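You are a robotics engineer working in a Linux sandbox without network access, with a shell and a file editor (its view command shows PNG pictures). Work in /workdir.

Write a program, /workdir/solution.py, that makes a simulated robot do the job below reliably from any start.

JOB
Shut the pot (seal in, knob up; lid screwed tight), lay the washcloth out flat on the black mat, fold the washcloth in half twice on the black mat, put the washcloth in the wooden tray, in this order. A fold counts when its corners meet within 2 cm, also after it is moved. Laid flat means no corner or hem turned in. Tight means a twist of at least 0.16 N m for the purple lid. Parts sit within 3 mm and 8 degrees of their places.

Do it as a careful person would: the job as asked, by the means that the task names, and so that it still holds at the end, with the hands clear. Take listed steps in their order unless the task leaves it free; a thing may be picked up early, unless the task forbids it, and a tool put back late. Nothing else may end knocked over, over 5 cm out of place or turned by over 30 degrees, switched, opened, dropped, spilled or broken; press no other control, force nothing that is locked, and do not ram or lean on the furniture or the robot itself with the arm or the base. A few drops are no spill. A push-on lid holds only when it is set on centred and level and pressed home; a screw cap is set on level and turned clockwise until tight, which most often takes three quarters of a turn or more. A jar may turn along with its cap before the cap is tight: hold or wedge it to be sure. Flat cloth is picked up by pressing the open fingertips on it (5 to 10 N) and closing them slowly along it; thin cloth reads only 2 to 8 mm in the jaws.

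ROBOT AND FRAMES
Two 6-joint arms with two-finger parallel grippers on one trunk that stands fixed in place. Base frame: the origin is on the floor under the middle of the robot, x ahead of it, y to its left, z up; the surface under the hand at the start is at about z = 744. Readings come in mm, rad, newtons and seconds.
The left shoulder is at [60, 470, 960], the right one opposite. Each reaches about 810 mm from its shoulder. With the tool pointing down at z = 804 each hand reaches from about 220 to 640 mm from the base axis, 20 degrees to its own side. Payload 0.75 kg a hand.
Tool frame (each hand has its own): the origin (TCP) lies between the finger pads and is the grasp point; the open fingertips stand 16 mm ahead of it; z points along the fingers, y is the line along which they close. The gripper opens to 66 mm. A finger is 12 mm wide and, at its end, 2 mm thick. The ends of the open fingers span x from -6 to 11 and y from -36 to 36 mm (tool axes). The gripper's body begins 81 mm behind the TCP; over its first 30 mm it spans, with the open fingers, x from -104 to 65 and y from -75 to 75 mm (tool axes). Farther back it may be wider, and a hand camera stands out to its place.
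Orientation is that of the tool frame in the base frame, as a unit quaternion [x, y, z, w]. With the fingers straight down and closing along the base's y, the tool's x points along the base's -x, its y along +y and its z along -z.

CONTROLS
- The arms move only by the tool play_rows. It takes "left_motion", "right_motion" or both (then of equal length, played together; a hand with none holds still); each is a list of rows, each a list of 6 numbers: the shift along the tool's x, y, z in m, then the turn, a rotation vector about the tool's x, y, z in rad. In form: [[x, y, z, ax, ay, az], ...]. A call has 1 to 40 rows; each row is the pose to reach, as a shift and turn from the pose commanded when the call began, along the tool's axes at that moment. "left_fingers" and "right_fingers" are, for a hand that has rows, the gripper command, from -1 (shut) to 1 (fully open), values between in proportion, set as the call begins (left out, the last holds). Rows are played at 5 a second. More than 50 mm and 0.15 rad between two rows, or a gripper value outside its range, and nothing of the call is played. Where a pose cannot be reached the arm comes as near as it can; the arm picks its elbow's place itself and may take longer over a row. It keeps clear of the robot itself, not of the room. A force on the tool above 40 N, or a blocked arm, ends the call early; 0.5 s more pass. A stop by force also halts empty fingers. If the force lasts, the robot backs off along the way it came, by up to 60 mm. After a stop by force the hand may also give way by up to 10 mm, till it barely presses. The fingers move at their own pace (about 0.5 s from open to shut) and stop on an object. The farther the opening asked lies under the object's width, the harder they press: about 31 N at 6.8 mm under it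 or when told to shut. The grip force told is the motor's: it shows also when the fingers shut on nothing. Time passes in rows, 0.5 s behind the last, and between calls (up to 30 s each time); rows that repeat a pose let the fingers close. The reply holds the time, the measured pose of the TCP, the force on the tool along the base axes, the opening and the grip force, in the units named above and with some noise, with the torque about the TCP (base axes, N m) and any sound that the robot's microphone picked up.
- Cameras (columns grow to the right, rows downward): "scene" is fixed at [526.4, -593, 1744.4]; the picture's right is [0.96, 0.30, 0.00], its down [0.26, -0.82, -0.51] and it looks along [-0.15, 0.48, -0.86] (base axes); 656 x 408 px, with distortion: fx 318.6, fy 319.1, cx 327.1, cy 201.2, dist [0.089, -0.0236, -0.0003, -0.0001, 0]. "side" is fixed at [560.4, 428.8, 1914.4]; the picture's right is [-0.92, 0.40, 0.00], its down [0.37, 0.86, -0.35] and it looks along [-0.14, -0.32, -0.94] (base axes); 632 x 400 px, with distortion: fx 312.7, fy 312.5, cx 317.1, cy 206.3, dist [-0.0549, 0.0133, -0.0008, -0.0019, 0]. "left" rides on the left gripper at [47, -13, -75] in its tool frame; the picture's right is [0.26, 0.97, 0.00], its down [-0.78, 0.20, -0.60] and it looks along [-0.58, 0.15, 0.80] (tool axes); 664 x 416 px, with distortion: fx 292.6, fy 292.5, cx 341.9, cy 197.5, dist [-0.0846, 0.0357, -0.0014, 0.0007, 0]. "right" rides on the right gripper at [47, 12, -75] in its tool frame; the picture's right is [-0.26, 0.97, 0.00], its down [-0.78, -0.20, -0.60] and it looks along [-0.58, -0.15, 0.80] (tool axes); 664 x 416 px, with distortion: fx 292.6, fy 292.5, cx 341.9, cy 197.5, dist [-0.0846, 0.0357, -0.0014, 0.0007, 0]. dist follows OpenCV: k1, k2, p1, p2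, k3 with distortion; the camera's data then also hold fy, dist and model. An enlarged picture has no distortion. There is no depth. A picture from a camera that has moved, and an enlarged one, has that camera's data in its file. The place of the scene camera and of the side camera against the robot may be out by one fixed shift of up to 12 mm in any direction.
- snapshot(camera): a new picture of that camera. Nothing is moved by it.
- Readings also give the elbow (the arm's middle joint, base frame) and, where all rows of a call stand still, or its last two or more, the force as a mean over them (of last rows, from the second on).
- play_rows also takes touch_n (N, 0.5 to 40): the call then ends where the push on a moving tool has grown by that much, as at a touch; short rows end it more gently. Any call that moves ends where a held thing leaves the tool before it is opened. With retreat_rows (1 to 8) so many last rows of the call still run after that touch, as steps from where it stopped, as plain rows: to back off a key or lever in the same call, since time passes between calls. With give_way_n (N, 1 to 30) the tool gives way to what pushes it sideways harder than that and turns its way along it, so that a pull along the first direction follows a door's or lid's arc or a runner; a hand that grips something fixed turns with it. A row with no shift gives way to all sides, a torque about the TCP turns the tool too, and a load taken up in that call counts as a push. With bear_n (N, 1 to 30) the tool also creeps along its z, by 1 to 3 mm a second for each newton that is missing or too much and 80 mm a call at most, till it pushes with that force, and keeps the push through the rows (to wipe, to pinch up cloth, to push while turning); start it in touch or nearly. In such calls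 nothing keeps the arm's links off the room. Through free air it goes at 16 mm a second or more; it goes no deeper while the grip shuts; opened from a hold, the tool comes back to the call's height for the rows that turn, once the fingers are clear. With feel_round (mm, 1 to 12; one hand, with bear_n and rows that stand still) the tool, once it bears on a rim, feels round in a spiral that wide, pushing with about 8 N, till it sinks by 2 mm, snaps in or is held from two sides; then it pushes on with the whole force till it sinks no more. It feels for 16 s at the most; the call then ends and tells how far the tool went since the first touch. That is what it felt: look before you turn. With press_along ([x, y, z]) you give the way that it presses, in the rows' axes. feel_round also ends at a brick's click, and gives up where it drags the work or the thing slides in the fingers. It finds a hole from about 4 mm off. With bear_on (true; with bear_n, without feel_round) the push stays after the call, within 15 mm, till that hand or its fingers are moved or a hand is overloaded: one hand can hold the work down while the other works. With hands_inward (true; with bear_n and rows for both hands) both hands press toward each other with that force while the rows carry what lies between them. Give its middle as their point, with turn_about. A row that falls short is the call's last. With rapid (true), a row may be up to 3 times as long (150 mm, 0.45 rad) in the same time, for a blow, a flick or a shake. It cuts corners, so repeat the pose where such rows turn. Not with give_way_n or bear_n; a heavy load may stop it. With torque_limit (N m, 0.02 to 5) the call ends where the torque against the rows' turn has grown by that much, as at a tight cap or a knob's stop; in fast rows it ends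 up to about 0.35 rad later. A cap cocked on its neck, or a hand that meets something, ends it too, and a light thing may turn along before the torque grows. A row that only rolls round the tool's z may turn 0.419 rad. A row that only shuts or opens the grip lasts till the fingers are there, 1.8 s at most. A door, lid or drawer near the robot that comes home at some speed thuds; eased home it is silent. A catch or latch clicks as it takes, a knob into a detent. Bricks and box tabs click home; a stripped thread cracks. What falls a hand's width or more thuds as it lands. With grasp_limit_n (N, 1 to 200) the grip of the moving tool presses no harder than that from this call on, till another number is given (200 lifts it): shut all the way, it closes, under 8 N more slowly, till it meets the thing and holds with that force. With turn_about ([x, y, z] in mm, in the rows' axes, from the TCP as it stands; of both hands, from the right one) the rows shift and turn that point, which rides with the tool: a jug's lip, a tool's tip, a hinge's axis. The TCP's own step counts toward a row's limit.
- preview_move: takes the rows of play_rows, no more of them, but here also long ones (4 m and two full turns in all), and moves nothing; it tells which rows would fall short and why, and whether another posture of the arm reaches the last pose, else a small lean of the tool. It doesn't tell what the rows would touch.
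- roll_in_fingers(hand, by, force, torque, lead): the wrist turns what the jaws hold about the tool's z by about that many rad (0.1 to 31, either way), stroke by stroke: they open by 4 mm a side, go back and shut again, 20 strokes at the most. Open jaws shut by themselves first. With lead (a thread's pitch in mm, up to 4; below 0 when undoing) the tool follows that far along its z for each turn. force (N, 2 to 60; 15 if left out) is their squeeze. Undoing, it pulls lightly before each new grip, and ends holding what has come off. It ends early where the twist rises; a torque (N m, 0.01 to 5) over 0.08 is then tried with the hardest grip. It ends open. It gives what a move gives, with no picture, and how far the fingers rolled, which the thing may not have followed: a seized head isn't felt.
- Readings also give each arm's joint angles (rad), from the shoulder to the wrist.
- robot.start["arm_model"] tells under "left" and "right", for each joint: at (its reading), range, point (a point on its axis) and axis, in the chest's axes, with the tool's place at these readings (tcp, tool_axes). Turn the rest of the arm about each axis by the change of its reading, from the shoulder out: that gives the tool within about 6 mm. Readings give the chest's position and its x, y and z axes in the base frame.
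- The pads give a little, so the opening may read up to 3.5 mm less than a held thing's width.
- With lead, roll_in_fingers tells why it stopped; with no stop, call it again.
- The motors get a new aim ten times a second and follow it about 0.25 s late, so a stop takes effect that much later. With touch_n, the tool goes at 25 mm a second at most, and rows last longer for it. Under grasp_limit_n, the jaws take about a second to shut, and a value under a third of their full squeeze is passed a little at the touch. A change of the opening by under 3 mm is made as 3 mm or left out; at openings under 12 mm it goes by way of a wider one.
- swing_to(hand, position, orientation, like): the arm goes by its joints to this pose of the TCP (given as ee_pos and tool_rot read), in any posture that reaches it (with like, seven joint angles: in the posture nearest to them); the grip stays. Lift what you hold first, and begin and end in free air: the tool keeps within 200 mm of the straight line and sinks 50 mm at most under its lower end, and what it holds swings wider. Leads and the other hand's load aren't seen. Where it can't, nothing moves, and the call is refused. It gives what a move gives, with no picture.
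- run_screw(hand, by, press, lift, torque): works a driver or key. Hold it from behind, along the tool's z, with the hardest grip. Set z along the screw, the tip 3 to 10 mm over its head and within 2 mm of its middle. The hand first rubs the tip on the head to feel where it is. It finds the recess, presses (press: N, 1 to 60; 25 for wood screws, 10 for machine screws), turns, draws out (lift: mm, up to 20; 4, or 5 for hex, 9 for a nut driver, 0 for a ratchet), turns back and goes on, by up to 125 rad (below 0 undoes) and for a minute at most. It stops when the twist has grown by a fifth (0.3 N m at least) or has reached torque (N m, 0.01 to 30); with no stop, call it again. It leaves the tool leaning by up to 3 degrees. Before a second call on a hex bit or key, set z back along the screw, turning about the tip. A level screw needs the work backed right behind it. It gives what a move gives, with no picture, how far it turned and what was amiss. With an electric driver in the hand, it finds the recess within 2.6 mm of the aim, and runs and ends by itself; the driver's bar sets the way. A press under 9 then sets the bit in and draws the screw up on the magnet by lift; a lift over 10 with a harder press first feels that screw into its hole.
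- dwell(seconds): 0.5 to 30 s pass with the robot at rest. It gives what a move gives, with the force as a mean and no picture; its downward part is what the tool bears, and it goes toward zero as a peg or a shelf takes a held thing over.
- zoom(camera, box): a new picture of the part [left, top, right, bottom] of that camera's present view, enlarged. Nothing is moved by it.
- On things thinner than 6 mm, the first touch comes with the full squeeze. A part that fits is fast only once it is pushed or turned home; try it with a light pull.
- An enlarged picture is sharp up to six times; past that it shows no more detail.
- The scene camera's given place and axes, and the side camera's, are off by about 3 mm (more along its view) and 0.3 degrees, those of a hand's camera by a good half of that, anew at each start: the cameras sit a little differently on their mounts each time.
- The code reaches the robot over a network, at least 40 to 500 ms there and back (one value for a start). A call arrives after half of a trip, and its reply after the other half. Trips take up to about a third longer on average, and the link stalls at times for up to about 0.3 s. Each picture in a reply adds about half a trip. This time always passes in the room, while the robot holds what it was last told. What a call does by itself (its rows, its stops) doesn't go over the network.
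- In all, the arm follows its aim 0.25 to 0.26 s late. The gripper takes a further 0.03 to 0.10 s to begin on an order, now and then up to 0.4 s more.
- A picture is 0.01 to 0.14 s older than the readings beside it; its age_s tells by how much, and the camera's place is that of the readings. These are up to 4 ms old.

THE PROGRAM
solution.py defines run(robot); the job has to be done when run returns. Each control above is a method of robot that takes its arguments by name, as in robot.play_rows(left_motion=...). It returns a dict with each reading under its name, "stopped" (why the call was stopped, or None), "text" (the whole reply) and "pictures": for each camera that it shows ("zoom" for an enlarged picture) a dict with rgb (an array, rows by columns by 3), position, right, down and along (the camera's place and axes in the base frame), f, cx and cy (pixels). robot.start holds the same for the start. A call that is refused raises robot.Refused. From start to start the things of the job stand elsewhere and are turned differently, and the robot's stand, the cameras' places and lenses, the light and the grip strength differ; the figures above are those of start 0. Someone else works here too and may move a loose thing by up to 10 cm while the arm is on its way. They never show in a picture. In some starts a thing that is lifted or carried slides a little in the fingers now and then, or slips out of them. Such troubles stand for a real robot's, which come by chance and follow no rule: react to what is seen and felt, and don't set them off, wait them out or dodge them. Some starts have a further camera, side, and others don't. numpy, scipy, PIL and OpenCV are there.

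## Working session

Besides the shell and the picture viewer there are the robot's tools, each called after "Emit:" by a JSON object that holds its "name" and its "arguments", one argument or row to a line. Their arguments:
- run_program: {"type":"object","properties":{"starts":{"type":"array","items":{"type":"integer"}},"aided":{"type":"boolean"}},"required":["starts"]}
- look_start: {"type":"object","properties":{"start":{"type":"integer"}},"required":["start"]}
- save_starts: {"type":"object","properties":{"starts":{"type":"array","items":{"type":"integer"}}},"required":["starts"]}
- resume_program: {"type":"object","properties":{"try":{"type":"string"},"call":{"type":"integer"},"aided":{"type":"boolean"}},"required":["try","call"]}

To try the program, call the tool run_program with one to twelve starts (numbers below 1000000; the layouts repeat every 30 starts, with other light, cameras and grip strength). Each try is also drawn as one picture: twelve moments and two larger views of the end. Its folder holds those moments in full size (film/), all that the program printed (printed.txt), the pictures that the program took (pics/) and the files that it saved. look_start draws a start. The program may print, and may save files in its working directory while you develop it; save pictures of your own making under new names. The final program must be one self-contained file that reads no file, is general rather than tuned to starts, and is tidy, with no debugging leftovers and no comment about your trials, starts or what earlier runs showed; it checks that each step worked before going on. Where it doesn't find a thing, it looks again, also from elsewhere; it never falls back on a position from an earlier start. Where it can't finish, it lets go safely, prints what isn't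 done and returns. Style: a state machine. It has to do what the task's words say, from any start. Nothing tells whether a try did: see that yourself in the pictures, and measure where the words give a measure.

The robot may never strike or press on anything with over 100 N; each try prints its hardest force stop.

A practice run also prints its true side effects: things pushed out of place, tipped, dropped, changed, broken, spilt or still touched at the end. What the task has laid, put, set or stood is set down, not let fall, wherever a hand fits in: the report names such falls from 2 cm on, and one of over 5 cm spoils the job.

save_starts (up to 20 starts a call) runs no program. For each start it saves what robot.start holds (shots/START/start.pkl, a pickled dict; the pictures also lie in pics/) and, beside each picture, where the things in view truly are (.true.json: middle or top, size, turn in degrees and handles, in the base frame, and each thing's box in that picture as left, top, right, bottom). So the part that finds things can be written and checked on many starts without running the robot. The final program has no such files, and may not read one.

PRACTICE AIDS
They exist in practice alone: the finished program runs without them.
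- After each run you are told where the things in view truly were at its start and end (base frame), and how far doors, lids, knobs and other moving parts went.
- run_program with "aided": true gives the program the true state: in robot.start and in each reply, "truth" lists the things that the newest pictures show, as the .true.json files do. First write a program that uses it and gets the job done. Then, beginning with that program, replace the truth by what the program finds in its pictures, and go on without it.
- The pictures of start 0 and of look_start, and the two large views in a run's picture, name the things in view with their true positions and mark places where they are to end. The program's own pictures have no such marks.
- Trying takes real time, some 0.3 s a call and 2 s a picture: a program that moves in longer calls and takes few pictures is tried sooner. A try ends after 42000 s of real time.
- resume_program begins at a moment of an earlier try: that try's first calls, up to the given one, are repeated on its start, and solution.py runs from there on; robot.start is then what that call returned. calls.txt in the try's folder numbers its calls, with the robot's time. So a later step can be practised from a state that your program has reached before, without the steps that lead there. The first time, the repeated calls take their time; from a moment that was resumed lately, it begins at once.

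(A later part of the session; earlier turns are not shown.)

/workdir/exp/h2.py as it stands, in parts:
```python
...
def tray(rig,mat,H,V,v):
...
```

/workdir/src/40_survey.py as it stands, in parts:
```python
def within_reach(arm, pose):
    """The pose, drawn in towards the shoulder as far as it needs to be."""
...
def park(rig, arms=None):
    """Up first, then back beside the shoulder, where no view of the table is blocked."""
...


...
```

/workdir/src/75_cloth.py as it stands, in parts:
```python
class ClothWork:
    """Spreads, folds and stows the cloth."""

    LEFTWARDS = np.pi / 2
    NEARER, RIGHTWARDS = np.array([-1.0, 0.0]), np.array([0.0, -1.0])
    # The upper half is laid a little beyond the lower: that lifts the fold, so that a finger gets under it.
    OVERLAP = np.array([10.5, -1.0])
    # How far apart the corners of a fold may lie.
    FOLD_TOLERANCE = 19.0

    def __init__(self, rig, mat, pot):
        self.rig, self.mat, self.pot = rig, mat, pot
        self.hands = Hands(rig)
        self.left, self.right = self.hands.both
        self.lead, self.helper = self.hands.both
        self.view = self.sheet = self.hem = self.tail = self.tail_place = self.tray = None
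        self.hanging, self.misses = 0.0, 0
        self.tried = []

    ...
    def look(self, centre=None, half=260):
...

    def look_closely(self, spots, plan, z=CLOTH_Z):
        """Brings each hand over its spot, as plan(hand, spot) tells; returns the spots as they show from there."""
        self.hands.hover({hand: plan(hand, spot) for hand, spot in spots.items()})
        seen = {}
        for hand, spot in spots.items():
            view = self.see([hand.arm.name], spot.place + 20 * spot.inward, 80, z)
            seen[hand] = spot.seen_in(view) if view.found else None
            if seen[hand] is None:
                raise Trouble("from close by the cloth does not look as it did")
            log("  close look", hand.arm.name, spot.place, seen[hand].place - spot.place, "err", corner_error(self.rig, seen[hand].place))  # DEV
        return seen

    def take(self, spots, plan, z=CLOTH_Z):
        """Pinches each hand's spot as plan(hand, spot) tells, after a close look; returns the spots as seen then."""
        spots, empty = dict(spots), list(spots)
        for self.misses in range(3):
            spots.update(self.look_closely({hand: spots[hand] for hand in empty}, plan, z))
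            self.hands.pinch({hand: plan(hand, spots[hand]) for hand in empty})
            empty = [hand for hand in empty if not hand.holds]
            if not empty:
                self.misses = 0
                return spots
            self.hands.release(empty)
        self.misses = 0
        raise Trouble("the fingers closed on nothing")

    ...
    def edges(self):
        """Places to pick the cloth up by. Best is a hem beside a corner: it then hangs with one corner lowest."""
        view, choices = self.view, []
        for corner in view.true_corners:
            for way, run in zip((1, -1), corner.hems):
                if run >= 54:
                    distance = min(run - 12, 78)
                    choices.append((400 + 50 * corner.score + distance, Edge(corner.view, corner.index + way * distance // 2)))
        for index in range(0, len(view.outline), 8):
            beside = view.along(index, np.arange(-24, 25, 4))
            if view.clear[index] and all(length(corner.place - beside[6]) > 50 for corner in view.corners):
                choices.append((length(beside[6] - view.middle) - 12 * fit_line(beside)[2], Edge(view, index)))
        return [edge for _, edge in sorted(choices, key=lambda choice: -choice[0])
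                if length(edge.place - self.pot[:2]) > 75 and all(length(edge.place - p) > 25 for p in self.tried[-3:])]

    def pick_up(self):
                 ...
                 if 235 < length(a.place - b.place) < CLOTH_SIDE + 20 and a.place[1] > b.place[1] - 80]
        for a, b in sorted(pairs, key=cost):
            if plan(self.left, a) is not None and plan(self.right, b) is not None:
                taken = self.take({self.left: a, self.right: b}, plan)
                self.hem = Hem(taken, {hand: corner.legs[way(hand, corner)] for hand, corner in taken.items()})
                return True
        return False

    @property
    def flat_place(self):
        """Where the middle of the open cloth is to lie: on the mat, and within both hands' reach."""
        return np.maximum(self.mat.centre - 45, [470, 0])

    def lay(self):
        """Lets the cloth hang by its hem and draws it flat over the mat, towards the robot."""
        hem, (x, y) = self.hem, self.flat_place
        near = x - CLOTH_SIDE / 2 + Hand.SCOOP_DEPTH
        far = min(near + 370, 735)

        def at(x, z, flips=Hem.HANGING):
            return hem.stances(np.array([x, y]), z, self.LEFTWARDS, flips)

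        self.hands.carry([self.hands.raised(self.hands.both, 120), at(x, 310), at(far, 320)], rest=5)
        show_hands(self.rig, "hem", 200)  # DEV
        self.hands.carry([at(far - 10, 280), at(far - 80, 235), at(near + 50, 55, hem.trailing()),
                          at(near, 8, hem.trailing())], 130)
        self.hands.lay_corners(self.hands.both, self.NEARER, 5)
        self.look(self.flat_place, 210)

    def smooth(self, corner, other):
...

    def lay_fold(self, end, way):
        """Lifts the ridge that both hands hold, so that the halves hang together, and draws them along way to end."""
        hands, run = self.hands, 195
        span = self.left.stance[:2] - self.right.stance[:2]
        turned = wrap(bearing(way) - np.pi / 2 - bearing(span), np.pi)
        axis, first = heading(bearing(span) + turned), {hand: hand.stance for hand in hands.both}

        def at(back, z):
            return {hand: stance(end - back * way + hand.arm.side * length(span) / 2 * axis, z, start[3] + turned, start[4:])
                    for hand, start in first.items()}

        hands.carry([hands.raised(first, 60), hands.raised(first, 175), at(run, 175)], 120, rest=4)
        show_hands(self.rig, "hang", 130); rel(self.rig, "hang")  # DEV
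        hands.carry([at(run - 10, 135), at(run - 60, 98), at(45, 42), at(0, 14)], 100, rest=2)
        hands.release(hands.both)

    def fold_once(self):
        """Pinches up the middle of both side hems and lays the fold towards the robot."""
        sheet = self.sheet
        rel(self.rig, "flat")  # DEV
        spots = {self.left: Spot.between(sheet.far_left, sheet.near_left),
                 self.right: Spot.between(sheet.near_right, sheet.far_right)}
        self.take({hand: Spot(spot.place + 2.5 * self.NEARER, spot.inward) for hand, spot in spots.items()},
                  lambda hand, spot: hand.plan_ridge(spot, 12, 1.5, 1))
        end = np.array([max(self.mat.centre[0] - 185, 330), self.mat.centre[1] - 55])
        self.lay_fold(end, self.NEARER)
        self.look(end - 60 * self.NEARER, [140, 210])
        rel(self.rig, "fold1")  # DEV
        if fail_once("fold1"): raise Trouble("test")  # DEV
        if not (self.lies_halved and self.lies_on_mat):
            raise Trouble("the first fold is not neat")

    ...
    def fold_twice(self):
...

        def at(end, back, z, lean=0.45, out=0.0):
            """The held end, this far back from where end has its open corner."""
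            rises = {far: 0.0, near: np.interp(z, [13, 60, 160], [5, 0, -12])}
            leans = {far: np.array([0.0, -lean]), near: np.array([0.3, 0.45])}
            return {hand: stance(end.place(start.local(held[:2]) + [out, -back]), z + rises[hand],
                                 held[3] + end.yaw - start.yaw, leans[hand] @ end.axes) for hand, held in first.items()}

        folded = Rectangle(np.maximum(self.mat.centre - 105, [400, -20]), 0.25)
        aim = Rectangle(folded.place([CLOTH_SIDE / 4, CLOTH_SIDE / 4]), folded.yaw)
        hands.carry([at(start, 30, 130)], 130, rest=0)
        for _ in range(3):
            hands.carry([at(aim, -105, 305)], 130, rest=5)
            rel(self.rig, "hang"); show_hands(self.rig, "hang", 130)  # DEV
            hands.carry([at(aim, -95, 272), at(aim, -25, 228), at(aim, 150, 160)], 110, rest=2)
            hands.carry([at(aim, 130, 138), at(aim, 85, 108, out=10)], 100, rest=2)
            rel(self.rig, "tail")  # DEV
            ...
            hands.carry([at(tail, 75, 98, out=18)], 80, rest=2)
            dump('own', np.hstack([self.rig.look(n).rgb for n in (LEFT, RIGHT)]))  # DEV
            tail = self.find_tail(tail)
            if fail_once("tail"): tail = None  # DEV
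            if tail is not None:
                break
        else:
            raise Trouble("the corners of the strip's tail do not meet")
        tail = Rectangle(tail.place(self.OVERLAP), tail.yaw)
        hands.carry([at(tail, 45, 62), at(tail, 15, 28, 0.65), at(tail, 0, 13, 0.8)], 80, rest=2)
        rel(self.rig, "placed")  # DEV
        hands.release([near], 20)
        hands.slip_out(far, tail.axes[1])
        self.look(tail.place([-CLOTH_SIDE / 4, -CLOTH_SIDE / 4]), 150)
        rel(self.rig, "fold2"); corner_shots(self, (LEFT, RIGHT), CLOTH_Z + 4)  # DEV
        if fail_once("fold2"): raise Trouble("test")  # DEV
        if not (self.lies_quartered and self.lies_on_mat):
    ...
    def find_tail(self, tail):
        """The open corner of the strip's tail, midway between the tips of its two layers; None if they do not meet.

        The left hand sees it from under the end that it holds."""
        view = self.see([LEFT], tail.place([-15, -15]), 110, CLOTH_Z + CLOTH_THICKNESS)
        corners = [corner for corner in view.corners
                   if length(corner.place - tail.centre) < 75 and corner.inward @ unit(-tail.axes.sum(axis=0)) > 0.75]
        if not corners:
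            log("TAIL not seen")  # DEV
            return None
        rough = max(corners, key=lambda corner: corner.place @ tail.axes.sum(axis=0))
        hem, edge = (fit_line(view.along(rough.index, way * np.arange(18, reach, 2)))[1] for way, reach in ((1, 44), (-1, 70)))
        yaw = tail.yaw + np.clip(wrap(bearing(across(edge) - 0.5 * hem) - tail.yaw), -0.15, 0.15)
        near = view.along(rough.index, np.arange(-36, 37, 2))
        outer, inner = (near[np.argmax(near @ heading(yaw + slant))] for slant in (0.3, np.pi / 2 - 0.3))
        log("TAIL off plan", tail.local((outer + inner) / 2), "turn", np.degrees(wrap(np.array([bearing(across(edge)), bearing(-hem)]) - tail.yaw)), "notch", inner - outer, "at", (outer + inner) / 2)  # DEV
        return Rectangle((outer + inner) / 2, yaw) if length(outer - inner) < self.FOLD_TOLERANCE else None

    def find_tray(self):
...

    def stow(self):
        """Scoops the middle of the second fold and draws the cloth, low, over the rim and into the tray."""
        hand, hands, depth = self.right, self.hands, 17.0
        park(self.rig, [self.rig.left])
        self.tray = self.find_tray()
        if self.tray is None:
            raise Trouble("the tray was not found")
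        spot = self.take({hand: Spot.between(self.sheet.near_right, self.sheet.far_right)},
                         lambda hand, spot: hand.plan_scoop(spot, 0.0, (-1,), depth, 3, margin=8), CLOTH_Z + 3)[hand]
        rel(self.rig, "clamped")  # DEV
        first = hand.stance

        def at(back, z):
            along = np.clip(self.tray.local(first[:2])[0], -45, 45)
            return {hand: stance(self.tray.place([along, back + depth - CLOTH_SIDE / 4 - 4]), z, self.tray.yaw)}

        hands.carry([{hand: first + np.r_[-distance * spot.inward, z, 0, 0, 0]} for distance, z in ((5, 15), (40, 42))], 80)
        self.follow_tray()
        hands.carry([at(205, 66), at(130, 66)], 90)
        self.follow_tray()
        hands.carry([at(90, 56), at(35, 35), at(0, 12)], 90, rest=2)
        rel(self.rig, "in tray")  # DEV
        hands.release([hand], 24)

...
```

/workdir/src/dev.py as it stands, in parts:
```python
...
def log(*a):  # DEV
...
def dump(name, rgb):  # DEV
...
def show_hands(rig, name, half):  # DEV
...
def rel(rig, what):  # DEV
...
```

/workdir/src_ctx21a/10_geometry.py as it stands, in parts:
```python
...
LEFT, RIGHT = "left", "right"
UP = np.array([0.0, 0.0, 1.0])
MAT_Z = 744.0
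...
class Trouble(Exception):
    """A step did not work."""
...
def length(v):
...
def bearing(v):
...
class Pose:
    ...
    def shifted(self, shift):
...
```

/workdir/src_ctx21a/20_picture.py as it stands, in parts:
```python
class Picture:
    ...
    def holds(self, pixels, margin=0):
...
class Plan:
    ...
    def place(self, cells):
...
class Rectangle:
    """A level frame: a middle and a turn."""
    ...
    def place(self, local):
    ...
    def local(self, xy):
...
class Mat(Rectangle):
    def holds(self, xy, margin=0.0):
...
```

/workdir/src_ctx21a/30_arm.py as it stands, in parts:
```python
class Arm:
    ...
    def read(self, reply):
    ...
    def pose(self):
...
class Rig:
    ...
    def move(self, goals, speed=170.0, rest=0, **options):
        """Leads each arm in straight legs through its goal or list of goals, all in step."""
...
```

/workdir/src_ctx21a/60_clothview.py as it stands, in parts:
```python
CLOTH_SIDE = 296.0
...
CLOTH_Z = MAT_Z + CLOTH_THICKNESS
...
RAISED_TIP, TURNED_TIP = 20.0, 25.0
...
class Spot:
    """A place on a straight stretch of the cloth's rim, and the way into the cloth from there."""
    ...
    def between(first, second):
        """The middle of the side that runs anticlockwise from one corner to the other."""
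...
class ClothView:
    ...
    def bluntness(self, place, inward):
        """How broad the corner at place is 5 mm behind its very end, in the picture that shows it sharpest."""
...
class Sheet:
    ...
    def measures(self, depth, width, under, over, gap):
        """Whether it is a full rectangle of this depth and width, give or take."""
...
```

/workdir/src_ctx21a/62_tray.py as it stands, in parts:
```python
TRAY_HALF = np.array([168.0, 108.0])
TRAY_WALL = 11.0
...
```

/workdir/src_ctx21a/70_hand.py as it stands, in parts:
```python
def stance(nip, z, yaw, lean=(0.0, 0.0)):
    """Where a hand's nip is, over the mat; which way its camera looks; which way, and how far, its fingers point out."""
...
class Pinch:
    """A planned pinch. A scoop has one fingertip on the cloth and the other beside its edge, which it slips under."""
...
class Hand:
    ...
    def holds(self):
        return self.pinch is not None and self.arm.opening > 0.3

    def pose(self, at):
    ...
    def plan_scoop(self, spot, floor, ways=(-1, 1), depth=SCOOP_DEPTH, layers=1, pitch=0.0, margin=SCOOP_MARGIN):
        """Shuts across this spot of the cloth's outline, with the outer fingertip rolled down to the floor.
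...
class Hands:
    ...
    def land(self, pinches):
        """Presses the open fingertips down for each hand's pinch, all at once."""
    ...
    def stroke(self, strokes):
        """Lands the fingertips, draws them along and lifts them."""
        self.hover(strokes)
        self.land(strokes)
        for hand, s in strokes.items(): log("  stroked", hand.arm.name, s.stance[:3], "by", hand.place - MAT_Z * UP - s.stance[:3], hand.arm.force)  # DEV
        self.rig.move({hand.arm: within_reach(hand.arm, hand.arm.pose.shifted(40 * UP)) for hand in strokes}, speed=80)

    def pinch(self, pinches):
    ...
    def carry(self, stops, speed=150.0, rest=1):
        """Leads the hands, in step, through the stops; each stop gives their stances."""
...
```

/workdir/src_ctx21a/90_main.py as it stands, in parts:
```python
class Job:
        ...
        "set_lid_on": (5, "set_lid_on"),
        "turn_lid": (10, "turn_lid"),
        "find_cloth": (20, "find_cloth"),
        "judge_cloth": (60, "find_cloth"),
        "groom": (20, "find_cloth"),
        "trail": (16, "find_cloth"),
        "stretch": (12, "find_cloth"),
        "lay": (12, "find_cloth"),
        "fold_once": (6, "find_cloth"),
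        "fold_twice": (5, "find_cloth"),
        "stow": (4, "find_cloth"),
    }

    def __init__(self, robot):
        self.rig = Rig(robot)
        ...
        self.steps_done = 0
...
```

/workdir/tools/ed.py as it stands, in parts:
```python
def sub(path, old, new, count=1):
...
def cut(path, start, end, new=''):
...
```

```bash
cd /workdir; cat src/dev.py; cat mk build; cat tools/br.py; ls runs | tail -30
```

```text
import pickle, time, io, traceback  # DEV
np.set_printoptions(precision=1, suppress=True, linewidth=220)  # DEV
_DEV = dict(calls=0, t=0.0, truth={}, f=None, quiet=False, t0=time.time())  # DEV
TRUTH = _DEV['truth']  # DEV
def log(*a):  # DEV
    if _DEV['quiet']: print(*a); return  # DEV
    if _DEV['f'] is None: _DEV['f'] = open('log.txt', 'w')  # DEV
    a = [round(float(x), 2) if isinstance(x, (float, np.floating)) else x for x in a]  # DEV
    print('[%d %.0fs]' % (_DEV['calls'], _DEV['t']), *a, file=_DEV['f'], flush=True)  # DEV
def note_reply(control, args, r):  # DEV
    _DEV['reply'] = r; _DEV['calls'] += 1; _DEV['t'] = r.get('time', _DEV['t'])  # DEV
    for t in r.get('truth') or []: TRUTH[t['name']] = t  # DEV
    if r.get('stopped'): log('   stopped:', r['stopped'])  # DEV
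    extra = {k: v for k, v in r.items() if not (k in ('stopped', 'text', 'time', 'truth', 'pictures', 'taken', 'arm_model', 'stops so far') or k.startswith(('left_', 'right_', 'chest')) or 'joints allow' in k or 'of its own' in k)}  # DEV
    if extra: log('   told:', extra)  # DEV
def note_picture(camera, p):  # DEV
    d = {k: v for k, v in vars(p).items() if k not in ('rgb', 'colour', 'hidden')}  # DEV
    d = {k: (v.p, v.R) if isinstance(v, Pose) else v for k, v in d.items()}  # DEV
    p.number = _DEV['calls']  # DEV
    _DEV.setdefault('pics', {})[_DEV['calls']] = dict(d, camera=camera, truth=dict(TRUTH), rgb=cv2.imencode('.png', p.rgb)[1] if _DEV.get('keep') else None, hidden=cv2.imencode('.png', (p.hidden > .5).astype(np.uint8))[1] if _DEV.get('keep') else None)  # DEV
def keep(name, value):  # DEV
    pickle.dump(value, open(name + '.pkl', 'wb'))  # DEV
def dump(name, rgb):  # DEV
    if not _DEV['quiet']: cv2.imwrite('d%03d_%s.jpg' % (_DEV['calls'], name), np.nan_to_num(rgb).astype(np.uint8)[..., ::-1])  # DEV
def finish_dev():  # DEV
    keep('pics', _DEV.get('pics', {})); keep('lags', _DEV.get('lags', [])); log('real seconds', time.time() - _DEV['t0'])  # DEV
def checkpoint(name, thing):  # DEV
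    import copyreg  # DEV
    class P(pickle.Pickler):  # DEV
        def persistent_id(self, o):  # DEV
            if o is _DEV.get('robot'): return 'robot'  # DEV
            if isinstance(o, type) and globals().get(o.__name__) is o and o.__module__ == Pose.__module__: return o.__name__  # DEV
    P(open('ck_%s.pkl' % name, 'wb')).dump((thing, _DEV['calls'], dict(TRUTH))); log('checkpoint', name)  # DEV
def restore(path):  # DEV
    class U(pickle.Unpickler):  # DEV
        def persistent_load(self, i): return _DEV.get('robot') if i == 'robot' else globals()[i]  # DEV
    thing, _DEV['calls'], t = U(open(path, 'rb')).load(); TRUTH.update(t)  # DEV
    return thing  # DEV
def dump_view(v, pictures, seen, z):  # DEV
    plan = v.plan; ims = [np.nan_to_num(plan.draw(p, z, p.rgb.astype(np.float32))) * (0.4 + 0.6 * s[..., None]) for p, s in zip(pictures, seen)]  # DEV
    ims = [np.ascontiguousarray(i.astype(np.uint8)) for i in ims]  # DEV
    if v.found:  # DEV
        for im in ims:  # DEV
            cv2.polylines(im, [plan.cell(v.outline).round().astype(np.int32)], True, (255, 0, 0), 1)  # DEV
            for c in v.corners + v.true_corners:  # DEV
                q = plan.cell(c.place).astype(int).tolist(); cv2.circle(im, q, 4, (0, 255, 0) if c.score > .45 else (255, 0, 255), 1)  # DEV
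                cv2.putText(im, '%.1f' % c.score, (q[0] + 5, q[1]), 0, .35, (255, 255, 255))  # DEV
        x = plan.cell(v.outline); a = np.maximum(x.min(0).astype(int) - 30, 0); b = x.max(0).astype(int) + 30  # DEV
        ims = [i[a[1]:b[1], a[0]:b[0]] for i in ims]  # DEV
        log('view area %.2f' % (v.area / 90000), [(c.place.round().astype(int).tolist(), int(np.degrees(c.angle)), round(float(c.score), 1), c.hems) for c in v.true_corners])  # DEV
    v.image = np.hstack(ims); dump('view', v.image)  # DEV
def dump_round(part, picture, foot):  # DEV
    im = picture.rgb.copy()  # DEV
    for r, h in part.circles:  # DEV
        for q in picture.project(foot + r * part.RING + h * UP)[::2]: cv2.circle(im, tuple(q.round().astype(int).tolist()), 1, (0, 255, 0), -1)  # DEV
    _DEV['round'] = im; dump(part.name.replace(' ', '_'), im)  # DEV
def note_lag(arm, lag, end, path, bad):  # DEV
    e = np.linalg.lstsq(arm.jacobian(arm.reading), arm.reading.twist_to(end), rcond=None)[0]  # DEV
    _DEV.setdefault('lags', []).append(dict(n=_DEV['calls'], arm=arm.name, old=arm.lag, new=lag, e=e, rows=len(path), rest=sum(p is path[-1] for p in path) - 1, bad=bool(bad) or bool(arm.strain.any()), p=arm.reading.p, q=_DEV['reply'].get(arm.name + '_joint angles')))  # DEV
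PARAMS = {}; F = dict()  # DEV
def fail_once(what):  # DEV
    if what in PARAMS.get('fail_once', ()) and what not in _DEV: _DEV[what] = True; return True  # DEV
class Halt(Exception): pass  # DEV
def true_corners(rig): return np.array(TRUTH['washcloth']['own_corners']) + rig.off  # DEV
def note_mat(rig, mat): rig.off = np.r_[mat.centre - TRUTH['black mat']['top'][:2], 0] if 'black mat' in TRUTH else np.zeros(3); log('mat', mat.centre, np.degrees(mat.yaw), 'off', rig.off)  # DEV
def corner_error(rig, p):  # DEV
    if 'washcloth' not in TRUTH: return None  # DEV
    d = p - true_corners(rig)[:, :2]; return d[np.argmin(np.linalg.norm(d, axis=1))]  # DEV
def hang_truth(rig, tip):  # DEV
    if 'washcloth' in TRUTH: c = true_corners(rig); return 'true', round(tip[2] - c[:, 2].min()), 'held at', np.sort(np.linalg.norm(c - tip, axis=1)).round()  # DEV
def log_cloth(rig, look=False):  # DEV
    if 'washcloth' not in TRUTH: return  # DEV
    if look: show_hands(rig, 'end', 90)  # DEV
    c = true_corners(rig); t = TRUTH['washcloth']; d = np.linalg.norm(c[:, None] - c, axis=2)  # DEV
    line = ('cloth', (c - [0, 0, MAT_Z]).round(0).astype(int).tolist(), 'open', t['lies_open'], 'top', t['top_z'] - MAT_Z, 'pairs %.0f all %.0f' % (min(max(d[0, 1], d[2, 3]), max(d[0, 3], d[1, 2])), d.max()))  # DEV
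    if line != _DEV.get('line'): log(*line)  # DEV
    _DEV['line'] = line  # DEV
def show_hands(rig, name, half):  # DEV
    if not PARAMS.get('peek'): return  # DEV
    box = np.array([a.pose.tip + [x * half, y * half * .5, z] for a in rig.arms for x in (-1, 1) for y in (-1, 1) for z in (MAT_Z - a.pose.tip[2], 0)])  # DEV
    dump(name, rig.look_at('scene', box).rgb)  # DEV
def peek(rig, arms):  # DEV
    if not PARAMS.get('peek'): return  # DEV
    ims = []  # DEV
    for a in arms:  # DEV
        box = np.array([a.pose.tip + a.pose.R @ [x * 20, y * 32, 0] for x in (-1, 1) for y in (-1, 1)]); ims.append(cv2.resize(rig.look_at(a.name, box).rgb, (332, 208)))  # DEV
    dump('peek', np.hstack(ims)); log_cloth(rig)  # DEV
def rel(rig, what):  # DEV
    if 'washcloth' not in TRUTH or not PARAMS.get('peek'): return  # DEV
    rig.look('scene', [300, 180, 360, 220]); c = true_corners(rig) - [0, 0, MAT_Z]  # DEV
    if not hasattr(rig, 'order') or what == 'flat':  # DEV
        if what != 'flat': return  # DEV
        m = c.mean(0); rig.order = [int(np.argmax((c - m)[:, :2] @ d)) for d in ([1, -1], [-1, -1], [-1, 1], [1, 1])]  # DEV
    c = c[rig.order]; r = lambda v: str(v.round().astype(int).tolist()).replace(' ', ''); d = np.linalg.norm(c[:, None] - c, axis=2)  # DEV
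    if what == 'flat' or d[0, 1] < 80: log('REL', what, *(rig.order if what == 'flat' else ()), 'BR', r(c[0]), 'TR-BR', r(c[1] - c[0]), 'BL', r(c[3]), 'TL-BL', r(c[2] - c[3]), *(('BL-BR', r(c[3] - c[0]), 'ALL %.1f' % d.max(), 'xy %.1f' % np.linalg.norm(c[:, None, :2] - c[:, :2], axis=2).max()) if d.max() < 100 else ()))  # DEV
def shots(rig, name, places, half=45):  # DEV
    if not PARAMS.get('peek'): return  # DEV
    boxes = [np.array([[p[0] + a * half, p[1] + b * half, z] for a in (-1, 1) for b in (-1, 1) for z in (744, 770)]) for p in places]  # DEV
    dump(name, np.hstack([cv2.resize(rig.look_at('scene', box).rgb[:, 120:540], (250, 247)) for box in boxes]))  # DEV
def corner_shots(cloth, cameras, z):  # DEV
    rig = cloth.rig; c = cloth.sheet.far_left; box = at_height(Plan(c.place + 45 * c.inward, 70, 10).xy.reshape(-1, 2), z)  # DEV
    ps = [rig.look_at(camera, box) for camera in cameras]; log('CORNER', [p.number for p in ps], c.place, z)  # DEV
def enter_state(job, state):  # DEV
    log('STATE', state, job.entered[state] + 1)  # DEV
    if state in ('look_into_pot', 'press_seal', 'centre_seal', 'set_lid_on', 'turn_lid') or (state == 'find_cloth' and not job.entered[state]):  # DEV
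        for n in ('body butter pot', 'white seal', 'purple lid'):  # DEV
            if n in TRUTH: t = TRUTH[n]; log('  T', n[-4:], t.get('centre'), 'yaw', t.get('yaw'), 'tilt', t.get('tilt'), t.get('foot_top_z'))  # DEV
    if state in PARAMS.get('halt_at', ()) and _DEV.get('begun') or _DEV['t'] - _DEV['t_first'] > PARAMS.get('halt_time', 1e9): raise Halt(state)  # DEV
    _DEV['begun'] = True  # DEV
    if PARAMS.get('checkpoints') and state not in ('survey', 'look_into_pot', 'press_seal'): ck(job, state)  # DEV
def ck(job, state):  # DEV
    r = job.rig.call('dwell', seconds=0.5); name = '%03d_%s' % (_DEV['calls'], state); checkpoint(name, (job, state))  # DEV
    open('ck.idx', 'a').write(repr((name, r['time'], list(r['left_ee_pos']) + list(r['right_ee_pos']))) + '\n')  # DEV
def note_trouble(job, state, trouble):  # DEV
    log('TROUBLE', state, trouble)  # DEV
    if PARAMS.get('peek'): dump('trouble', job.rig.look('scene').rgb); log_cloth(job.rig)  # DEV
    if state in PARAMS.get('halt_trouble', ()): raise Halt(state)  # DEV
def skip_pot(job):  # DEV
    job.cloth = ClothWork(job.rig, job.pot.mat, np.array(TRUTH['body butter pot']['centre']) + job.rig.off); return 'find_cloth'  # DEV
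def variant():  # DEV
    import glob, os  # DEV
    Q = eval(open('/workdir/queue.txt').read())  # DEV
    n = len(set(os.path.basename(d)[:3] for d in glob.glob('/workdir/runs/*') if os.path.basename(d)[:3] >= Q[0] and os.path.exists(d + '/log.txt') and os.path.realpath(d) != os.path.realpath('.')))  # DEV
    log('VAR', n, Q[1 + n]); return Q[1 + n]  # DEV
def dev_run(robot):  # DEV
    import glob, os  # DEV
    _DEV['robot'] = robot; _DEV['keep'] = PARAMS.get('keep', True); s = robot.start; _DEV['t_first'] = s.get('time', 0)  # DEV
    try:  # DEV
        if s.get('time', 0) < 1:  # DEV
            note_reply('start', {}, s); _DEV['calls'] = 0; job, state = Job(robot), 'survey'  # DEV
        else:  # DEV
            here = np.r_[s['left_ee_pos'], s['right_ee_pos']]  # DEV
            found = [(abs(t - s['time']) + np.abs(here - p).max(), os.path.dirname(f) + '/ck_%s.pkl' % n) for f in glob.glob('/workdir/runs/*/ck.idx') for n, t, p in map(eval, open(f))]  # DEV
            job, state = restore(min(found)[1]); _DEV['t'] = s['time']; log('resumed', min(found))  # DEV
        job.grooms = getattr(job, 'grooms', 0)  # DEV
        if PARAMS.get('queue'): PARAMS.update(variant())  # DEV
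        for k, v in PARAMS.items():  # DEV
            if k in F: F[k] = v  # DEV
            if '.' in k: setattr(globals()[k.split('.')[0]], k.split('.')[1], v)  # DEV
        if 'experiment' in globals(): return experiment(job)  # DEV
        job.run(PARAMS.get('state', state)); log('END steps', job.steps_done)  # DEV
    except Halt as h: log('HALT', h)  # DEV
    except Exception: log(traceback.format_exc()); print('EXC')  # DEV
    finally: finish_dev()  # DEV
#!/bin/bash
# dev build: mk 'key=value, ...' [extra files]
cd /workdir; P="$1"; shift
(cat src/10_geometry.py src/dev.py src/[2-9]*.py "$@"; echo "PARAMS.update(dict($P))  # DEV") > solution.py; python3 -m py_compile solution.py
#!/bin/bash
# final build
cd /workdir; cat src/[1-9]*.py | grep -v '# DEV$' > solution.py; python3 -m py_compile solution.py; wc -l solution.py
# brief: one line per attempt
import sys,glob,re,numpy as np
S=dict(find_cloth='',judge_cloth='',groom='g',trail='T',stretch='S',lay='L',fold_once='\n   F1',fold_twice='F2',stow='ST',survey='',look_into_pot='',insert_seal='seal',press_seal='p',centre_seal='CENTRE',set_lid_on='lid',turn_lid='t')
for d in sorted(sum((glob.glob('/workdir/runs/%s*'%a) for a in sys.argv[1:]),[])):
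    o=[d.split('/')[-1]]
    for l in open(d+'/log.txt'):
        m=re.search(r'^\[(\d+) (\d+)s\] +(.*)',l)
        if not m:
            if 'Error' in l: o.append(l.strip())
            continue
        n,t,r=m.groups()
        if r.startswith('STATE'):
            s=S[r.split()[1]]
            if s: o.append(s+('@'+n if s.strip() in('F1','F2','ST') else ''))
        elif r.startswith('TROUBLE'): o.append('!%s(%s)'%(n,' '.join(r.split()[2:])[-22:]))
        elif r.startswith('sheet'):
            sh=np.array(re.search(r'sides \[(.*?)\]',r)[1].split(),float).round().astype(int)
            if o[-1] in 'gL': o[-1]+=re.search(r'share (\S+)',r)[1][1:4]
        elif r.startswith('TAIL'):
            x=re.search(r'notch \[(.*?)\]',r); o.append('n%.0f'%np.linalg.norm(np.array(x[1].split(),float)) if x else 'n-')
        elif r.startswith('REL') and r.split()[1] in('fold1','tail','fold2','stowed'):
            k=r.split()[1]; g=lambda p:(re.search(p+r' (\S+)',r) or [0,''])[1]
            o.append('T'+g('TR-BR')+('t'+g('TL-BL') if k!='tail' else '')+('B%s =%s %s'%(g('BL-BR'),g('ALL'),sh) if k in('fold2','stowed') else ''))
        elif r.startswith(('END','HALT')): o.append(r+' %ss'%t)
        elif 'leant' in r: o.append('LEANT@'+n)
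    print(' '.join(o))
174_start28
174_start29
174_start35
174_start40
174_start46
174_start48
174_start49
174_start50
174_start52
174_start55
175_start52
176_start26
177_start52
178_start26
179_start26
179_start29
179_start31
179_start35
179_start46
179_start49
179_start52
179_start55
179_start56
179_start82
180_start33
180_start35
180_start38
180_start40
180_start48
180_start53
```

```bash
cd /workdir; python3 tools/br.py 174 180 | grep -v '^1[78]' | cut -c1-260 | sed 's/ T[0-9.]* S L.*//'
```

```text
   F1@242 T[11,-5,-17]t[3,-2,-1] F2@264 T[-6,8,9] n2 n2 T[-9,10,1]t[1,2,-6]B[-16,11,7] =20.6 [139 140 146 151] ST@315 T[-2,7,1]t[0,3,-6]B[-5,6,8] =11.2 [148 143 148 149] END steps 4 601s
   F1@165 T[-4,-4,-5]t[-1,-4,-3] F2@187 T[-11,11,8] n2 n2 T[-9,11,0]t[-6,-1,-6]B[-4,13,8] =15.8 [146 136 149 139] ST@238 T[-6,10,1]t[-1,0,-4]B[-4,8,6] =11.7 [146 151 148 147] END steps 4 469s
   F1@166 T[-3,-2,-7]t[-1,-2,-2] F2@188 T[-4,2,7] n8 n2 T[-3,3,4]t[-8,4,-4]B[-2,3,7] =12.6 [150 142 153 140] ST@239 T[-2,3,4]t[-4,3,-2]B[-2,1,6] =8.2 [149 145 147 145] END steps 4 453s
   F1@240 T[-1,8,-2]t[-13,9,-1] F2@262 T[1,-5,2] n- n- T[-3,0,1]t[-18,10,3]B[18,-22,2] =30.4 [152 147 160 153] ST@313 T[-1,0,2]t[-4,32,-1]B[0,-38,5] =38.3 [147 151 140 158] END steps 4 598s
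   F1@168 T[-1,-4,-10]t[1,0,-11] F2@190 T[-8,6,7] n13 n13 T[-8,6,3]t[-1,2,-10]B[-5,5,15] =16.6 [145 138 150 146] ST@241 T[-9,7,3]t[-7,9,-9]B[1,-1,14] =16.9 [151 130 146 123] !268(ot lie within the tray) HALT stow 412s
   F1@206 T[-3,-4,-3]t[-2,-4,-1] F2@228 T[-5,8,0] n4 n4 T[-11,15,0]t[1,-1,-2]B[-9,15,3] =18.6 [140 141 153 154] ST@279 T[-2,11,0]t[0,0,-2]B[-1,11,4] =11.7 [146 146 146 143] END steps 4 476s
   F1@187 T[-4,3,-2]t[-4,1,0] F2@209 T[-7,5,4] n13 n13 T[-8,5,4]t[-3,-1,-1]B[-4,1,7] =10.2 [144 144 154 145] ST@260 T[-4,4,3]t[-26,31,4]B[24,-27,0] =41.9 [142 143 147 159] !287( folds have come apart) HALT stow 445s
   F1@168 T[-6,-3,-1]t[-3,-1,-3] F2@190 T[-12,8,9] n18 n18 T[-13,11,3]t[-5,-1,-4]B[4,10,4] =17.3 [155 140 154 148] ST@241 T[-5,11,3]t[-2,1,-3]B[7,1,4] =15.7 [157 150 147 141] END steps 4 447s
   F1@173 T[-1,-5,-9]t[-6,-4,-2] F2@195 T[-4,8,11] n4 n2 T[-3,10,1]t[-2,0,-3]B[2,12,6] =13.6 [150 139 152 147] ST@246 T[1,7,2]t[1,-1,-2]B[5,7,6] =10.5 [155 145 149 150] END steps 4 436s
   F1@154 T[-3,-3,-1]t[-2,-3,-1] F2@176 T[-6,8,8] n2 n2 T[-8,12,1]t[-1,-1,-1]B[-11,12,4] =16.8 [149 140 150 149] ST@227 T[-3,8,1]t[-1,0,-1]B[-5,10,3] =11.8 [152 142 147 144] END steps 4 386s
   F1@431 T[2,-5,-12]t[-10,-10,-3] F2@453 T[-7,11,3] n- n- T[-10,15,4] n- n- T[-8,13,3] n- n- !513(rip's tail do not meet) HALT find_cloth 1024s
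   F1@87 T[-3,-1,-5]t[-5,0,-1] F2@109 T[-7,10,4] n- n- T[-6,9,5] n- n- T[-5,8,5] n2 n2 T[-4,8,1]t[-6,-1,-1]B[-1,12,3] =13.2 [151 115 156 145] !183(econd fold is not neat) T
   F1@277 T[-4,5,0]t[0,3,-3] F2@299 T[-6,0,5] n- n- T[-4,0,4] n- n- T[-2,0,4] n- n- !359(rip's tail do not meet) T
   F1@484 T[-26,-1,-7]t[-1,-3,-2] F2@506 T[-32,3,9] n24 n23 T[-30,2,10] n21 n27 T[-31,2,10] n21 n28 !566(rip's tail do not meet) HALT judge_cloth 1006s
   F1@86 T[-4,1,-3]t[-6,0,-1] F2@108 T[-8,7,2] n14 n12 T[-9,7,2] n14 n14 T[-8,7,1]t[0,-1,-2]B[-2,9,4] =10.7 [151 148 149 145] ST@171 T[-4,5,1]t[0,1,-1]B[3,3,3] =7.5 [153 151 145 149] !200(test)
   F1@287 T[-6,-1,0]t[-4,0,-4] F2@309 T[-17,12,-1] n21 n20 T[-21,13,-2] n27 n27 T[-18,12,-1] n24 n24 !369(rip's tail do not meet) T
   F1@496 T[-14,-10,-14]t[-1,-6,-4] !518(first fold is not neat) T HALT judge_cloth 1005s
   F1@210 T[-1,-2,-15]t[-4,-1,-3] F2@232 T[-11,8,7] n17 n22 T[-10,6,6] n14 n15 T[-15,13,1]t[-3,0,-1]B[-6,9,10] =19.9 [144 130 154 152] !295(econd fold is not neat) T S !346( cloth is out of reach)
   F1@417 T[-3,-3,-1]t[-6,-1,-1] F2@439 T[0,5,6] n2 n4 T[-1,5,4]t[-7,9,-1]B[15,-2,11] =18.8 [160 138 150 152] !491(econd fold is not neat) T T T !556(oes not look as it did)
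   F1@122 T[-2,1,-5]t[0,5,-10] F2@144 T[-7,0,8] n11 n10 T[-7,0,12] n10 n10 T[-6,2,1]t[-4,6,-11]B[2,-1,12] =13.9 [150 143 151 142] ST@207 T[-5,5,1]t[1,8,-10]B[-2,-3,12] =13.9 [146 145 146 152] !236(test)
   F1@421 T[-2,1,-1]t[-3,3,-1] F2@443 T[-6,12,-9] n15 n17 T[-5,13,-7]t[0,1,-4]B[-12,9,2] =15.7 [152 149 153 146] ST@495 T[-1,11,1]t[-41,72,12]B[39,-72,-8] =92.6 [142 150 140 182] !524( folds have come apart) T !542(r the hand was stopped) T !559(oes not look a
   F1@221 T[-11,-2,4]t[-5,4,-4] F2@243 T[-16,6,-5] n22 n23 T[-15,6,-1] n20 n19 T[-17,9,-7]t[0,2,-3]B[-19,5,8] =21.2 [138 136 144 143] ST@306 T[-14,13,-6]t[-3,14,0]B[-12,-1,5] =20.5 [143 130 144 159] !335(test) T T
```

```bash
cd /workdir; cp -r src src_ctx22a; cat > /tmp/e.py <<'EOF'
from ed import *
# tail
cut(C, "        folded = Rectangle(np.maximum(self.mat.centre - 105", "        tail = Rectangle(tail.place(self.OVERLAP), tail.yaw)", '''        x, y = self.mat.centre - 105
        folded = Rectangle([max(x, 400), max(y, -20, (x - 475) / 2)], 0.25)
        tail, notch = Rectangle(folded.place([CLOTH_SIDE / 4, CLOTH_SIDE / 4]), folded.yaw), 0.0
        hands.carry([at(start, 30, 130), at(tail, -105, 305)], 130, rest=5)
        rel(self.rig, "hang"); show_hands(self.rig, "hang", 130)  # DEV
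        hands.carry([at(tail, -95, 272), at(tail, -25, 228), at(tail, 150, 160)], 110, rest=2)
        hands.carry([at(tail, 130, 138), at(tail, 85, 108, out=10)], 100, rest=2)
        rel(self.rig, "tail")  # DEV
        tail, notch = self.find_tail(tail) or (tail, notch)
        for back, z in ((75, 98), (52, 82)):
            hands.carry([at(tail, back, z, out=18)], 80, rest=2)
            dump('own', np.hstack([self.rig.look(n).rgb for n in (LEFT, RIGHT)]))  # DEV
            seen = self.find_tail(tail)
            if seen is not None:
                tail, notch = seen
                break
''')
print(open(C).read().count("tail = Rectangle(tail.place(self.OVERLAP), tail.yaw)"))
EOF
cat tools/ed.py; PYTHONPATH=tools python3 /tmp/e.py; grep -n "class Rectangle" -A22 src/*.py | head -40; cat src/62_tray.py | head -20
```

```text
def sub(path, old, new, count=1):
    s = open(path).read(); assert old in s, (path, old[:60]); open(path, 'w').write(s.replace(old, new, count))
def cut(path, start, end, new=''):
    s = open(path).read(); a = s.index(start); b = s.index(end, a) if end else len(s); open(path, 'w').write(s[:a] + new + s[b:])
G, PIC, A, SV, RD, PT, V, T, H, C, M = ('/workdir/src/%s.py' % n for n in '10_geometry 20_picture 30_arm 40_survey 50_rounds 55_pot 60_clothview 62_tray 70_hand 75_cloth 90_main'.split())
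1
src/20_picture.py:88:class Rectangle:
src/20_picture.py-89-    """A level frame: a middle and a turn."""
src/20_picture.py-90-
src/20_picture.py-91-    def __init__(self, centre, yaw=0.0):
src/20_picture.py-92-        self.centre = np.asarray(centre, float)
src/20_picture.py-93-        self.yaw = float(yaw)
src/20_picture.py-94-        self.axes = np.array([heading(yaw), across(heading(yaw))])
src/20_picture.py-95-
src/20_picture.py-96-    def place(self, local):
src/20_picture.py-97-        return self.centre + np.asarray(local, float) @ self.axes
src/20_picture.py-98-
src/20_picture.py-99-    def local(self, xy):
src/20_picture.py-100-        return (np.asarray(xy, float)[..., :2] - self.centre) @ self.axes.T
src/20_picture.py-101-
src/20_picture.py-102-
src/20_picture.py-103-class Mat(Rectangle):
src/20_picture.py-104-    def holds(self, xy, margin=0.0):
src/20_picture.py-105-        return bool((np.abs(self.local(xy)) < MAT_HALF - margin).all())
src/20_picture.py-106-
src/20_picture.py-107-    def outline(self, per_side=40):
src/20_picture.py-108-        """Points along the edge and the outward direction at each."""
src/20_picture.py-109-        along = np.linspace(-0.96, 0.96, per_side)[:, None]
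src/20_picture.py-110-        normals = np.array([[1.0, 0], [-1, 0], [0, 1], [0, -1]])
TRAY_HALF = np.array([168.0, 108.0])
TRAY_WALL = 11.0
TRAY_FLOOR_Z, TRAY_RIM_Z = TABLE_Z + 6, TABLE_Z + 28


def is_wood(colour):
    return (colour[..., 0] < -0.5) & (np.abs(colour[..., 1] + 0.06) < 0.085)


def find_tray(pictures, mat):
    """The tray is the rectangle of wood that has table or mat all round; None if it does not show."""
    plan, z = Plan(mat.place([30, -330]), 330, 4), TRAY_RIM_Z - 8
    seen = np.array([plan.draw(picture, z, picture.hidden) < 0.5 for picture in pictures])
    colour = np.array([plan.draw(picture, z) for picture in pictures])
    wood, bare, seen = ((mask & seen).any(axis=0).astype(np.float32)
                        for mask in (is_wood(colour), is_table(colour) | is_mat(colour), seen))

    def share(image, mask):
        total, shown = (cv2.filter2D(i, -1, mask / np.float32(mask.sum()), borderType=cv2.BORDER_CONSTANT)
                        for i in (image, seen))
```

```bash
cd /workdir; cat > /tmp/e.py <<'EOF'
from ed import *
sub(C, "        tail = Rectangle(tail.place(self.OVERLAP), tail.yaw)\n", '''        if notch > self.FOLD_TOLERANCE + self.leeway:
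            raise Trouble("the corners of the strip's tail do not meet")
        tail = Rectangle(tail.place(self.OVERLAP), tail.yaw)
''')
sub(C, "FOLD_TOLERANCE = 19.0", "FOLD_TOLERANCE = 20.0")
sub(C, '''        """The open corner of the strip's tail, midway between the tips of its two layers; None if they do not meet.

        The left hand sees it from under the end that it holds."""''', '''        """The open corner of the strip's tail, midway between the tips of its two layers, and how far apart they lie.

        The left hand looks from under the end that it holds; None if the corner does not show."""''')
sub(C, "        return Rectangle((outer + inner) / 2, yaw) if length(outer - inner) < self.FOLD_TOLERANCE else None", "        return Rectangle((outer + inner) / 2, yaw), length(outer - inner)")
sub(C, "        self.hanging, self.misses = 0.0, 0\n", "        self.hanging, self.misses, self.leeway = 0.0, 0, 0.0\n")
cut(C, "    @property\n    def lies_halved", "    def lay_fold", '''    @property
    def lies_halved(self):
        sheet, leeway = self.sheet, self.leeway
        return (sheet.measures(CLOTH_SIDE / 2, CLOTH_SIDE, 13 + leeway, 10 + leeway, 12 + leeway) and abs(sheet.turn) < 0.3
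                and max(sheet.bluntness[sheet.far_left], sheet.bluntness[sheet.far_right]) < TURNED_TIP + leeway)

    @property
    def lies_quartered(self):
        """Whether it is a neat square. Where one half falls short of the other, the side with the four hems grows."""
        leeway = self.leeway
        return self.sheet.measures(CLOTH_SIDE / 2, CLOTH_SIDE / 2, np.array([15, 24, 15, 15]) + 3 * leeway,
                                   np.array([14, 12, 13, 7]) + leeway, 14 + leeway)

''')
# edges near the tray's walls
sub(C, '''        return [edge for _, edge in sorted(choices, key=lambda choice: -choice[0])
                if length(edge.place - self.pot[:2]) > 75 and all(length(edge.place - p) > 25 for p in self.tried[-3:])]
''', '''        return [edge for _, edge in sorted(choices, key=lambda choice: -choice[0])
                if self.has_room(edge) and all(length(edge.place - place) > 25 for place in self.tried[-3:])]
''')
sub(C, "    def look_closely(self", '''    def has_room(self, spot):
        """Whether fingers at this spot keep clear of the pot and of the tray's walls."""
        by_wall = self.tray is not None and -24 < (np.abs(self.tray.local(spot.place)) - TRAY_HALF).max() < TRAY_WALL + 28
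        return not by_wall and length(spot.place - self.pot[:2]) > 75

    def look_closely(self''')
# take with a least thickness
sub(C, '''    def take(self, spots, plan, z=CLOTH_Z):
        """Pinches each hand's spot as plan(hand, spot) tells, after a close look; returns the spots as seen then."""
''', '''    def take(self, spots, plan, z=CLOTH_Z, thickness=0.3):
        """Pinches each hand's spot as plan(hand, spot) tells, till the jaws hold this thickness.

        Returns the spots as they showed from close by."""
''')
sub(C, "            empty = [hand for hand in empty if not hand.holds]\n", "            empty = [hand for hand in empty if hand.arm.opening <= thickness]\n")
sub(C, 'raise Trouble("the fingers closed on nothing")', 'raise Trouble("the fingers got no hold of the cloth")')
sub(C, '''    def stow(self):
        """Scoops the middle of the second fold and draws the cloth, low, over the rim and into the tray."""
        hand, hands, depth = self.right, self.hands, 17.0
        park(self.rig, [self.rig.left])
        self.tray = self.find_tray()
        if self.tray is None:
            raise Trouble("the tray was not found")
        spot = self.take({hand: Spot.between(self.sheet.near_right, self.sheet.far_right)},
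                         lambda hand, spot: hand.plan_scoop(spot, 0.0, (-1,), depth, 3, margin=8), CLOTH_Z + 3)[hand]
        rel(self.rig, "clamped")  # DEV
        first = hand.stance
''', '''    def take_fold(self):
        """Scoops both plies in the middle of the second fold; the left hand pins the top one meanwhile."""
        def plan(hand, spot):
            return hand.plan_scoop(spot, 0.0, (-1,), self.FOLD_DEPTH + 4 * self.misses, 3, margin=8)

        sheet, hands = self.sheet, self.hands
        spot = Spot.between(sheet.near_right, sheet.far_right)
        frame = Rectangle(sheet.far_left.place, bearing(spot.inward) - self.LEFTWARDS)
        pin = Pinch(stance(frame.place([-45, -25]), 5.0, frame.yaw, [0.2, -0.55] @ frame.axes), 0.0, spot.inward, press=self.PIN)
        hands.land({self.left: pin})
        rel(self.rig, "pinned"); log("  pin", self.left.place - MAT_Z * UP - pin.stance[:3], self.left.arm.force)  # DEV
        try:
            return self.take({self.right: spot}, plan, CLOTH_Z + 3, 2.3)[self.right]
        finally:
            rel(self.rig, "taken"); show_hands(self.rig, "pin", 80)  # DEV
            hands.lift([self.left])
            park(self.rig, [self.rig.left])

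    def stow(self):
        """Takes the cloth by its second fold and draws it, low, over the rim and into the tray."""
        hand, hands, depth = self.right, self.hands, self.FOLD_DEPTH
        self.tray = self.find_tray()
        if self.tray is None:
            raise Trouble("the tray was not found")
        spot = self.take_fold()
        rel(self.rig, "clamped")  # DEV
        first = hand.stance
''')
sub(C, "    FOLD_TOLERANCE = 20.0\n", "    FOLD_TOLERANCE = 20.0\n    FOLD_DEPTH, PIN = 21.0, 5.0\n")
sub(H, '''        self.rig.move({hand.arm: within_reach(hand.arm, hand.arm.pose.shifted(40 * UP)) for hand in strokes}, speed=80)
''', '''        self.lift(strokes)

    def lift(self, hands):
        self.rig.move({hand.arm: within_reach(hand.arm, hand.arm.pose.shifted(40 * UP)) for hand in hands}, speed=80)
''')
sub(H, "self.arm.opening > 0.3\n", "self.arm.opening > 0.15\n")
sub(M, '''    def fold_once(self):
        self.mends = 0
''', '''    def fold_once(self):
        """Every folding leaves creases, so a later one is judged a little less strictly."""
        self.mends = 0
        self.cloth.leeway = 1.5 * max(self.entered["fold_once"] - 2, 0)
''')
sub(M, '''        "fold_once": (6, "find_cloth"),
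        "fold_twice": (5, "find_cloth"),
        "stow": (4, "find_cloth"),
''', '''        "fold_once": (6, "find_cloth"),
        "fold_twice": (6, "find_cloth"),
        "stow": (6, "find_cloth"),
''')
EOF
PYTHONPATH=tools python3 /tmp/e.py; grep -n "def park" -A22 src/*.py; grep -h "  carried" runs/17[49]*/log.txt runs/180*/log.txt | awk '{print $5}' | sort -n | uniq -c | head -14; grep -h "  shut" runs/17[49]*/log.txt runs/180*/log.txt | awk '{print $5}' | sort -n | uniq -c | head -8; ls runs/180_start48/ck* runs/180_start53/ck* runs/174_start48/ck* | grep stow; cat queue.txt
```

```text
src/40_survey.py:49:def park(rig, arms=None):
src/40_survey.py-50-    """Up first, then back beside the shoulder, where no view of the table is blocked."""
src/40_survey.py-51-    rig.move({arm: [lifted(arm, 880), halfway(arm, lifted(arm, 880), rest_pose(arm)), rest_pose(arm)]
src/40_survey.py-52-              for arm in arms or rig.arms}, speed=200)
src/40_survey.py-53-
src/40_survey.py-54-
src/40_survey.py-55-# Places from the mat's middle (y to the arm's own side), height, yaw and tilt in degrees.
src/40_survey.py-56-SURVEY_VIEWS = ((-200, 330, 990, -50, -15), (-200, 150, 1010, -25, -10), (-230, 150, 900, 10, 15),
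src/40_survey.py-57-                (-60, 160, 890, -50, 30), (20, 230, 960, -115, 20), (-120, 260, 930, -80, 0))
src/40_survey.py-58-
src/40_survey.py-59-
src/40_survey.py-60-def finger_mask(pictures):
src/40_survey.py-61-    """Pixels that are dark in all of a hand's pictures."""
src/40_survey.py-62-    light = np.sort([picture.colour[..., 2] for picture in pictures], axis=0)[-2]
src/40_survey.py-63-    return cv2.dilate((light < -0.85).astype(np.uint8), disc(5)).astype(np.float32)
src/40_survey.py-64-
src/40_survey.py-65-
src/40_survey.py-66-def calibrate_arms(rig, mat):
src/40_survey.py-67-    pictures = {arm: [] for arm in rig.arms}
src/40_survey.py-68-    for x, y, z, yaw, tilt in SURVEY_VIEWS:
src/40_survey.py-69-        goals = {}
src/40_survey.py-70-        for arm in rig.arms:
src/40_survey.py-71-            place = at_height(mat.place([x, arm.side * y]), z)
      3 0.0
      2 0.2
      3 0.5
      2 0.7
     10 0.8
      2 0.9
      8 1.0
     10 1.1
      3 1.2
     29 1.3
     25 1.4
     22 1.5
     62 1.6
     59 1.7
     43 
     37 0.0
      1 0.5
      2 1.0
      4 1.1
      1 1.2
      8 1.3
      8 1.4
runs/174_start48/ck_261_stow.pkl
runs/180_start48/ck_208_stow.pkl
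runs/180_start48/ck_496_stow.pkl
runs/180_start53/ck_307_stow.pkl
['170', dict(shift=8,stow=1), dict(shift=14,stow=1), dict(shift=0), dict(shift=14), dict(shift=14), dict(shift=14)]
```

```bash
cd /workdir; ./mk 'peek=1,halt_trouble=("stow",)'
```

```text
(no output)
```

Emit:
{"name": "resume_program", "arguments": {
  "try": "174_start48",
  "call": 261,
  "aided": true
}}

```text
start 48: the program ran to its end; ended at 456 s after 34 calls; force stops 0; side effects: none; picture: runs/181_start48/film.png
truly, at the start (base frame, mm): body butter pot middle [393.0, 372.0, 766.0], turned 174.0 degrees; white seal middle [311.0, 407.0, 746.0], turned -19.0 degrees; purple lid middle [384.0, 592.0, 750.0], turned 67.0 degrees; washcloth middle [586.0, 395.0, 757.0], its own corners [[632.0, 392.0, 747.0], [614.0, 311.0, 741.0], [535.0, 452.0, 741.0], [576.0, 545.0, 751.0]], 28% lying open; black mat top [490.0, 50.0, 744.0], turned -90.0 degrees; cloth tray top [479.0, -324.0, 746.0], turned -91.0 degrees
truly, at the end (base frame, mm): body butter pot middle [391.0, 368.0, 766.0], turned 151.0 degrees; white seal middle [391.0, 368.0, 792.0], turned -49.0 degrees; purple lid middle [391.0, 368.0, 793.0], turned -82.0 degrees; washcloth middle [428.0, -321.0, 750.0], its own corners [[496.0, -248.0, 751.0], [496.0, -250.0, 752.0], [505.0, -261.0, 751.0], [500.0, -254.0, 747.0]], 27% lying open; black mat top [490.0, 50.0, 744.0], turned -90.0 degrees; cloth tray top [479.0, -324.0, 746.0], turned -91.0 degrees
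EXC
```

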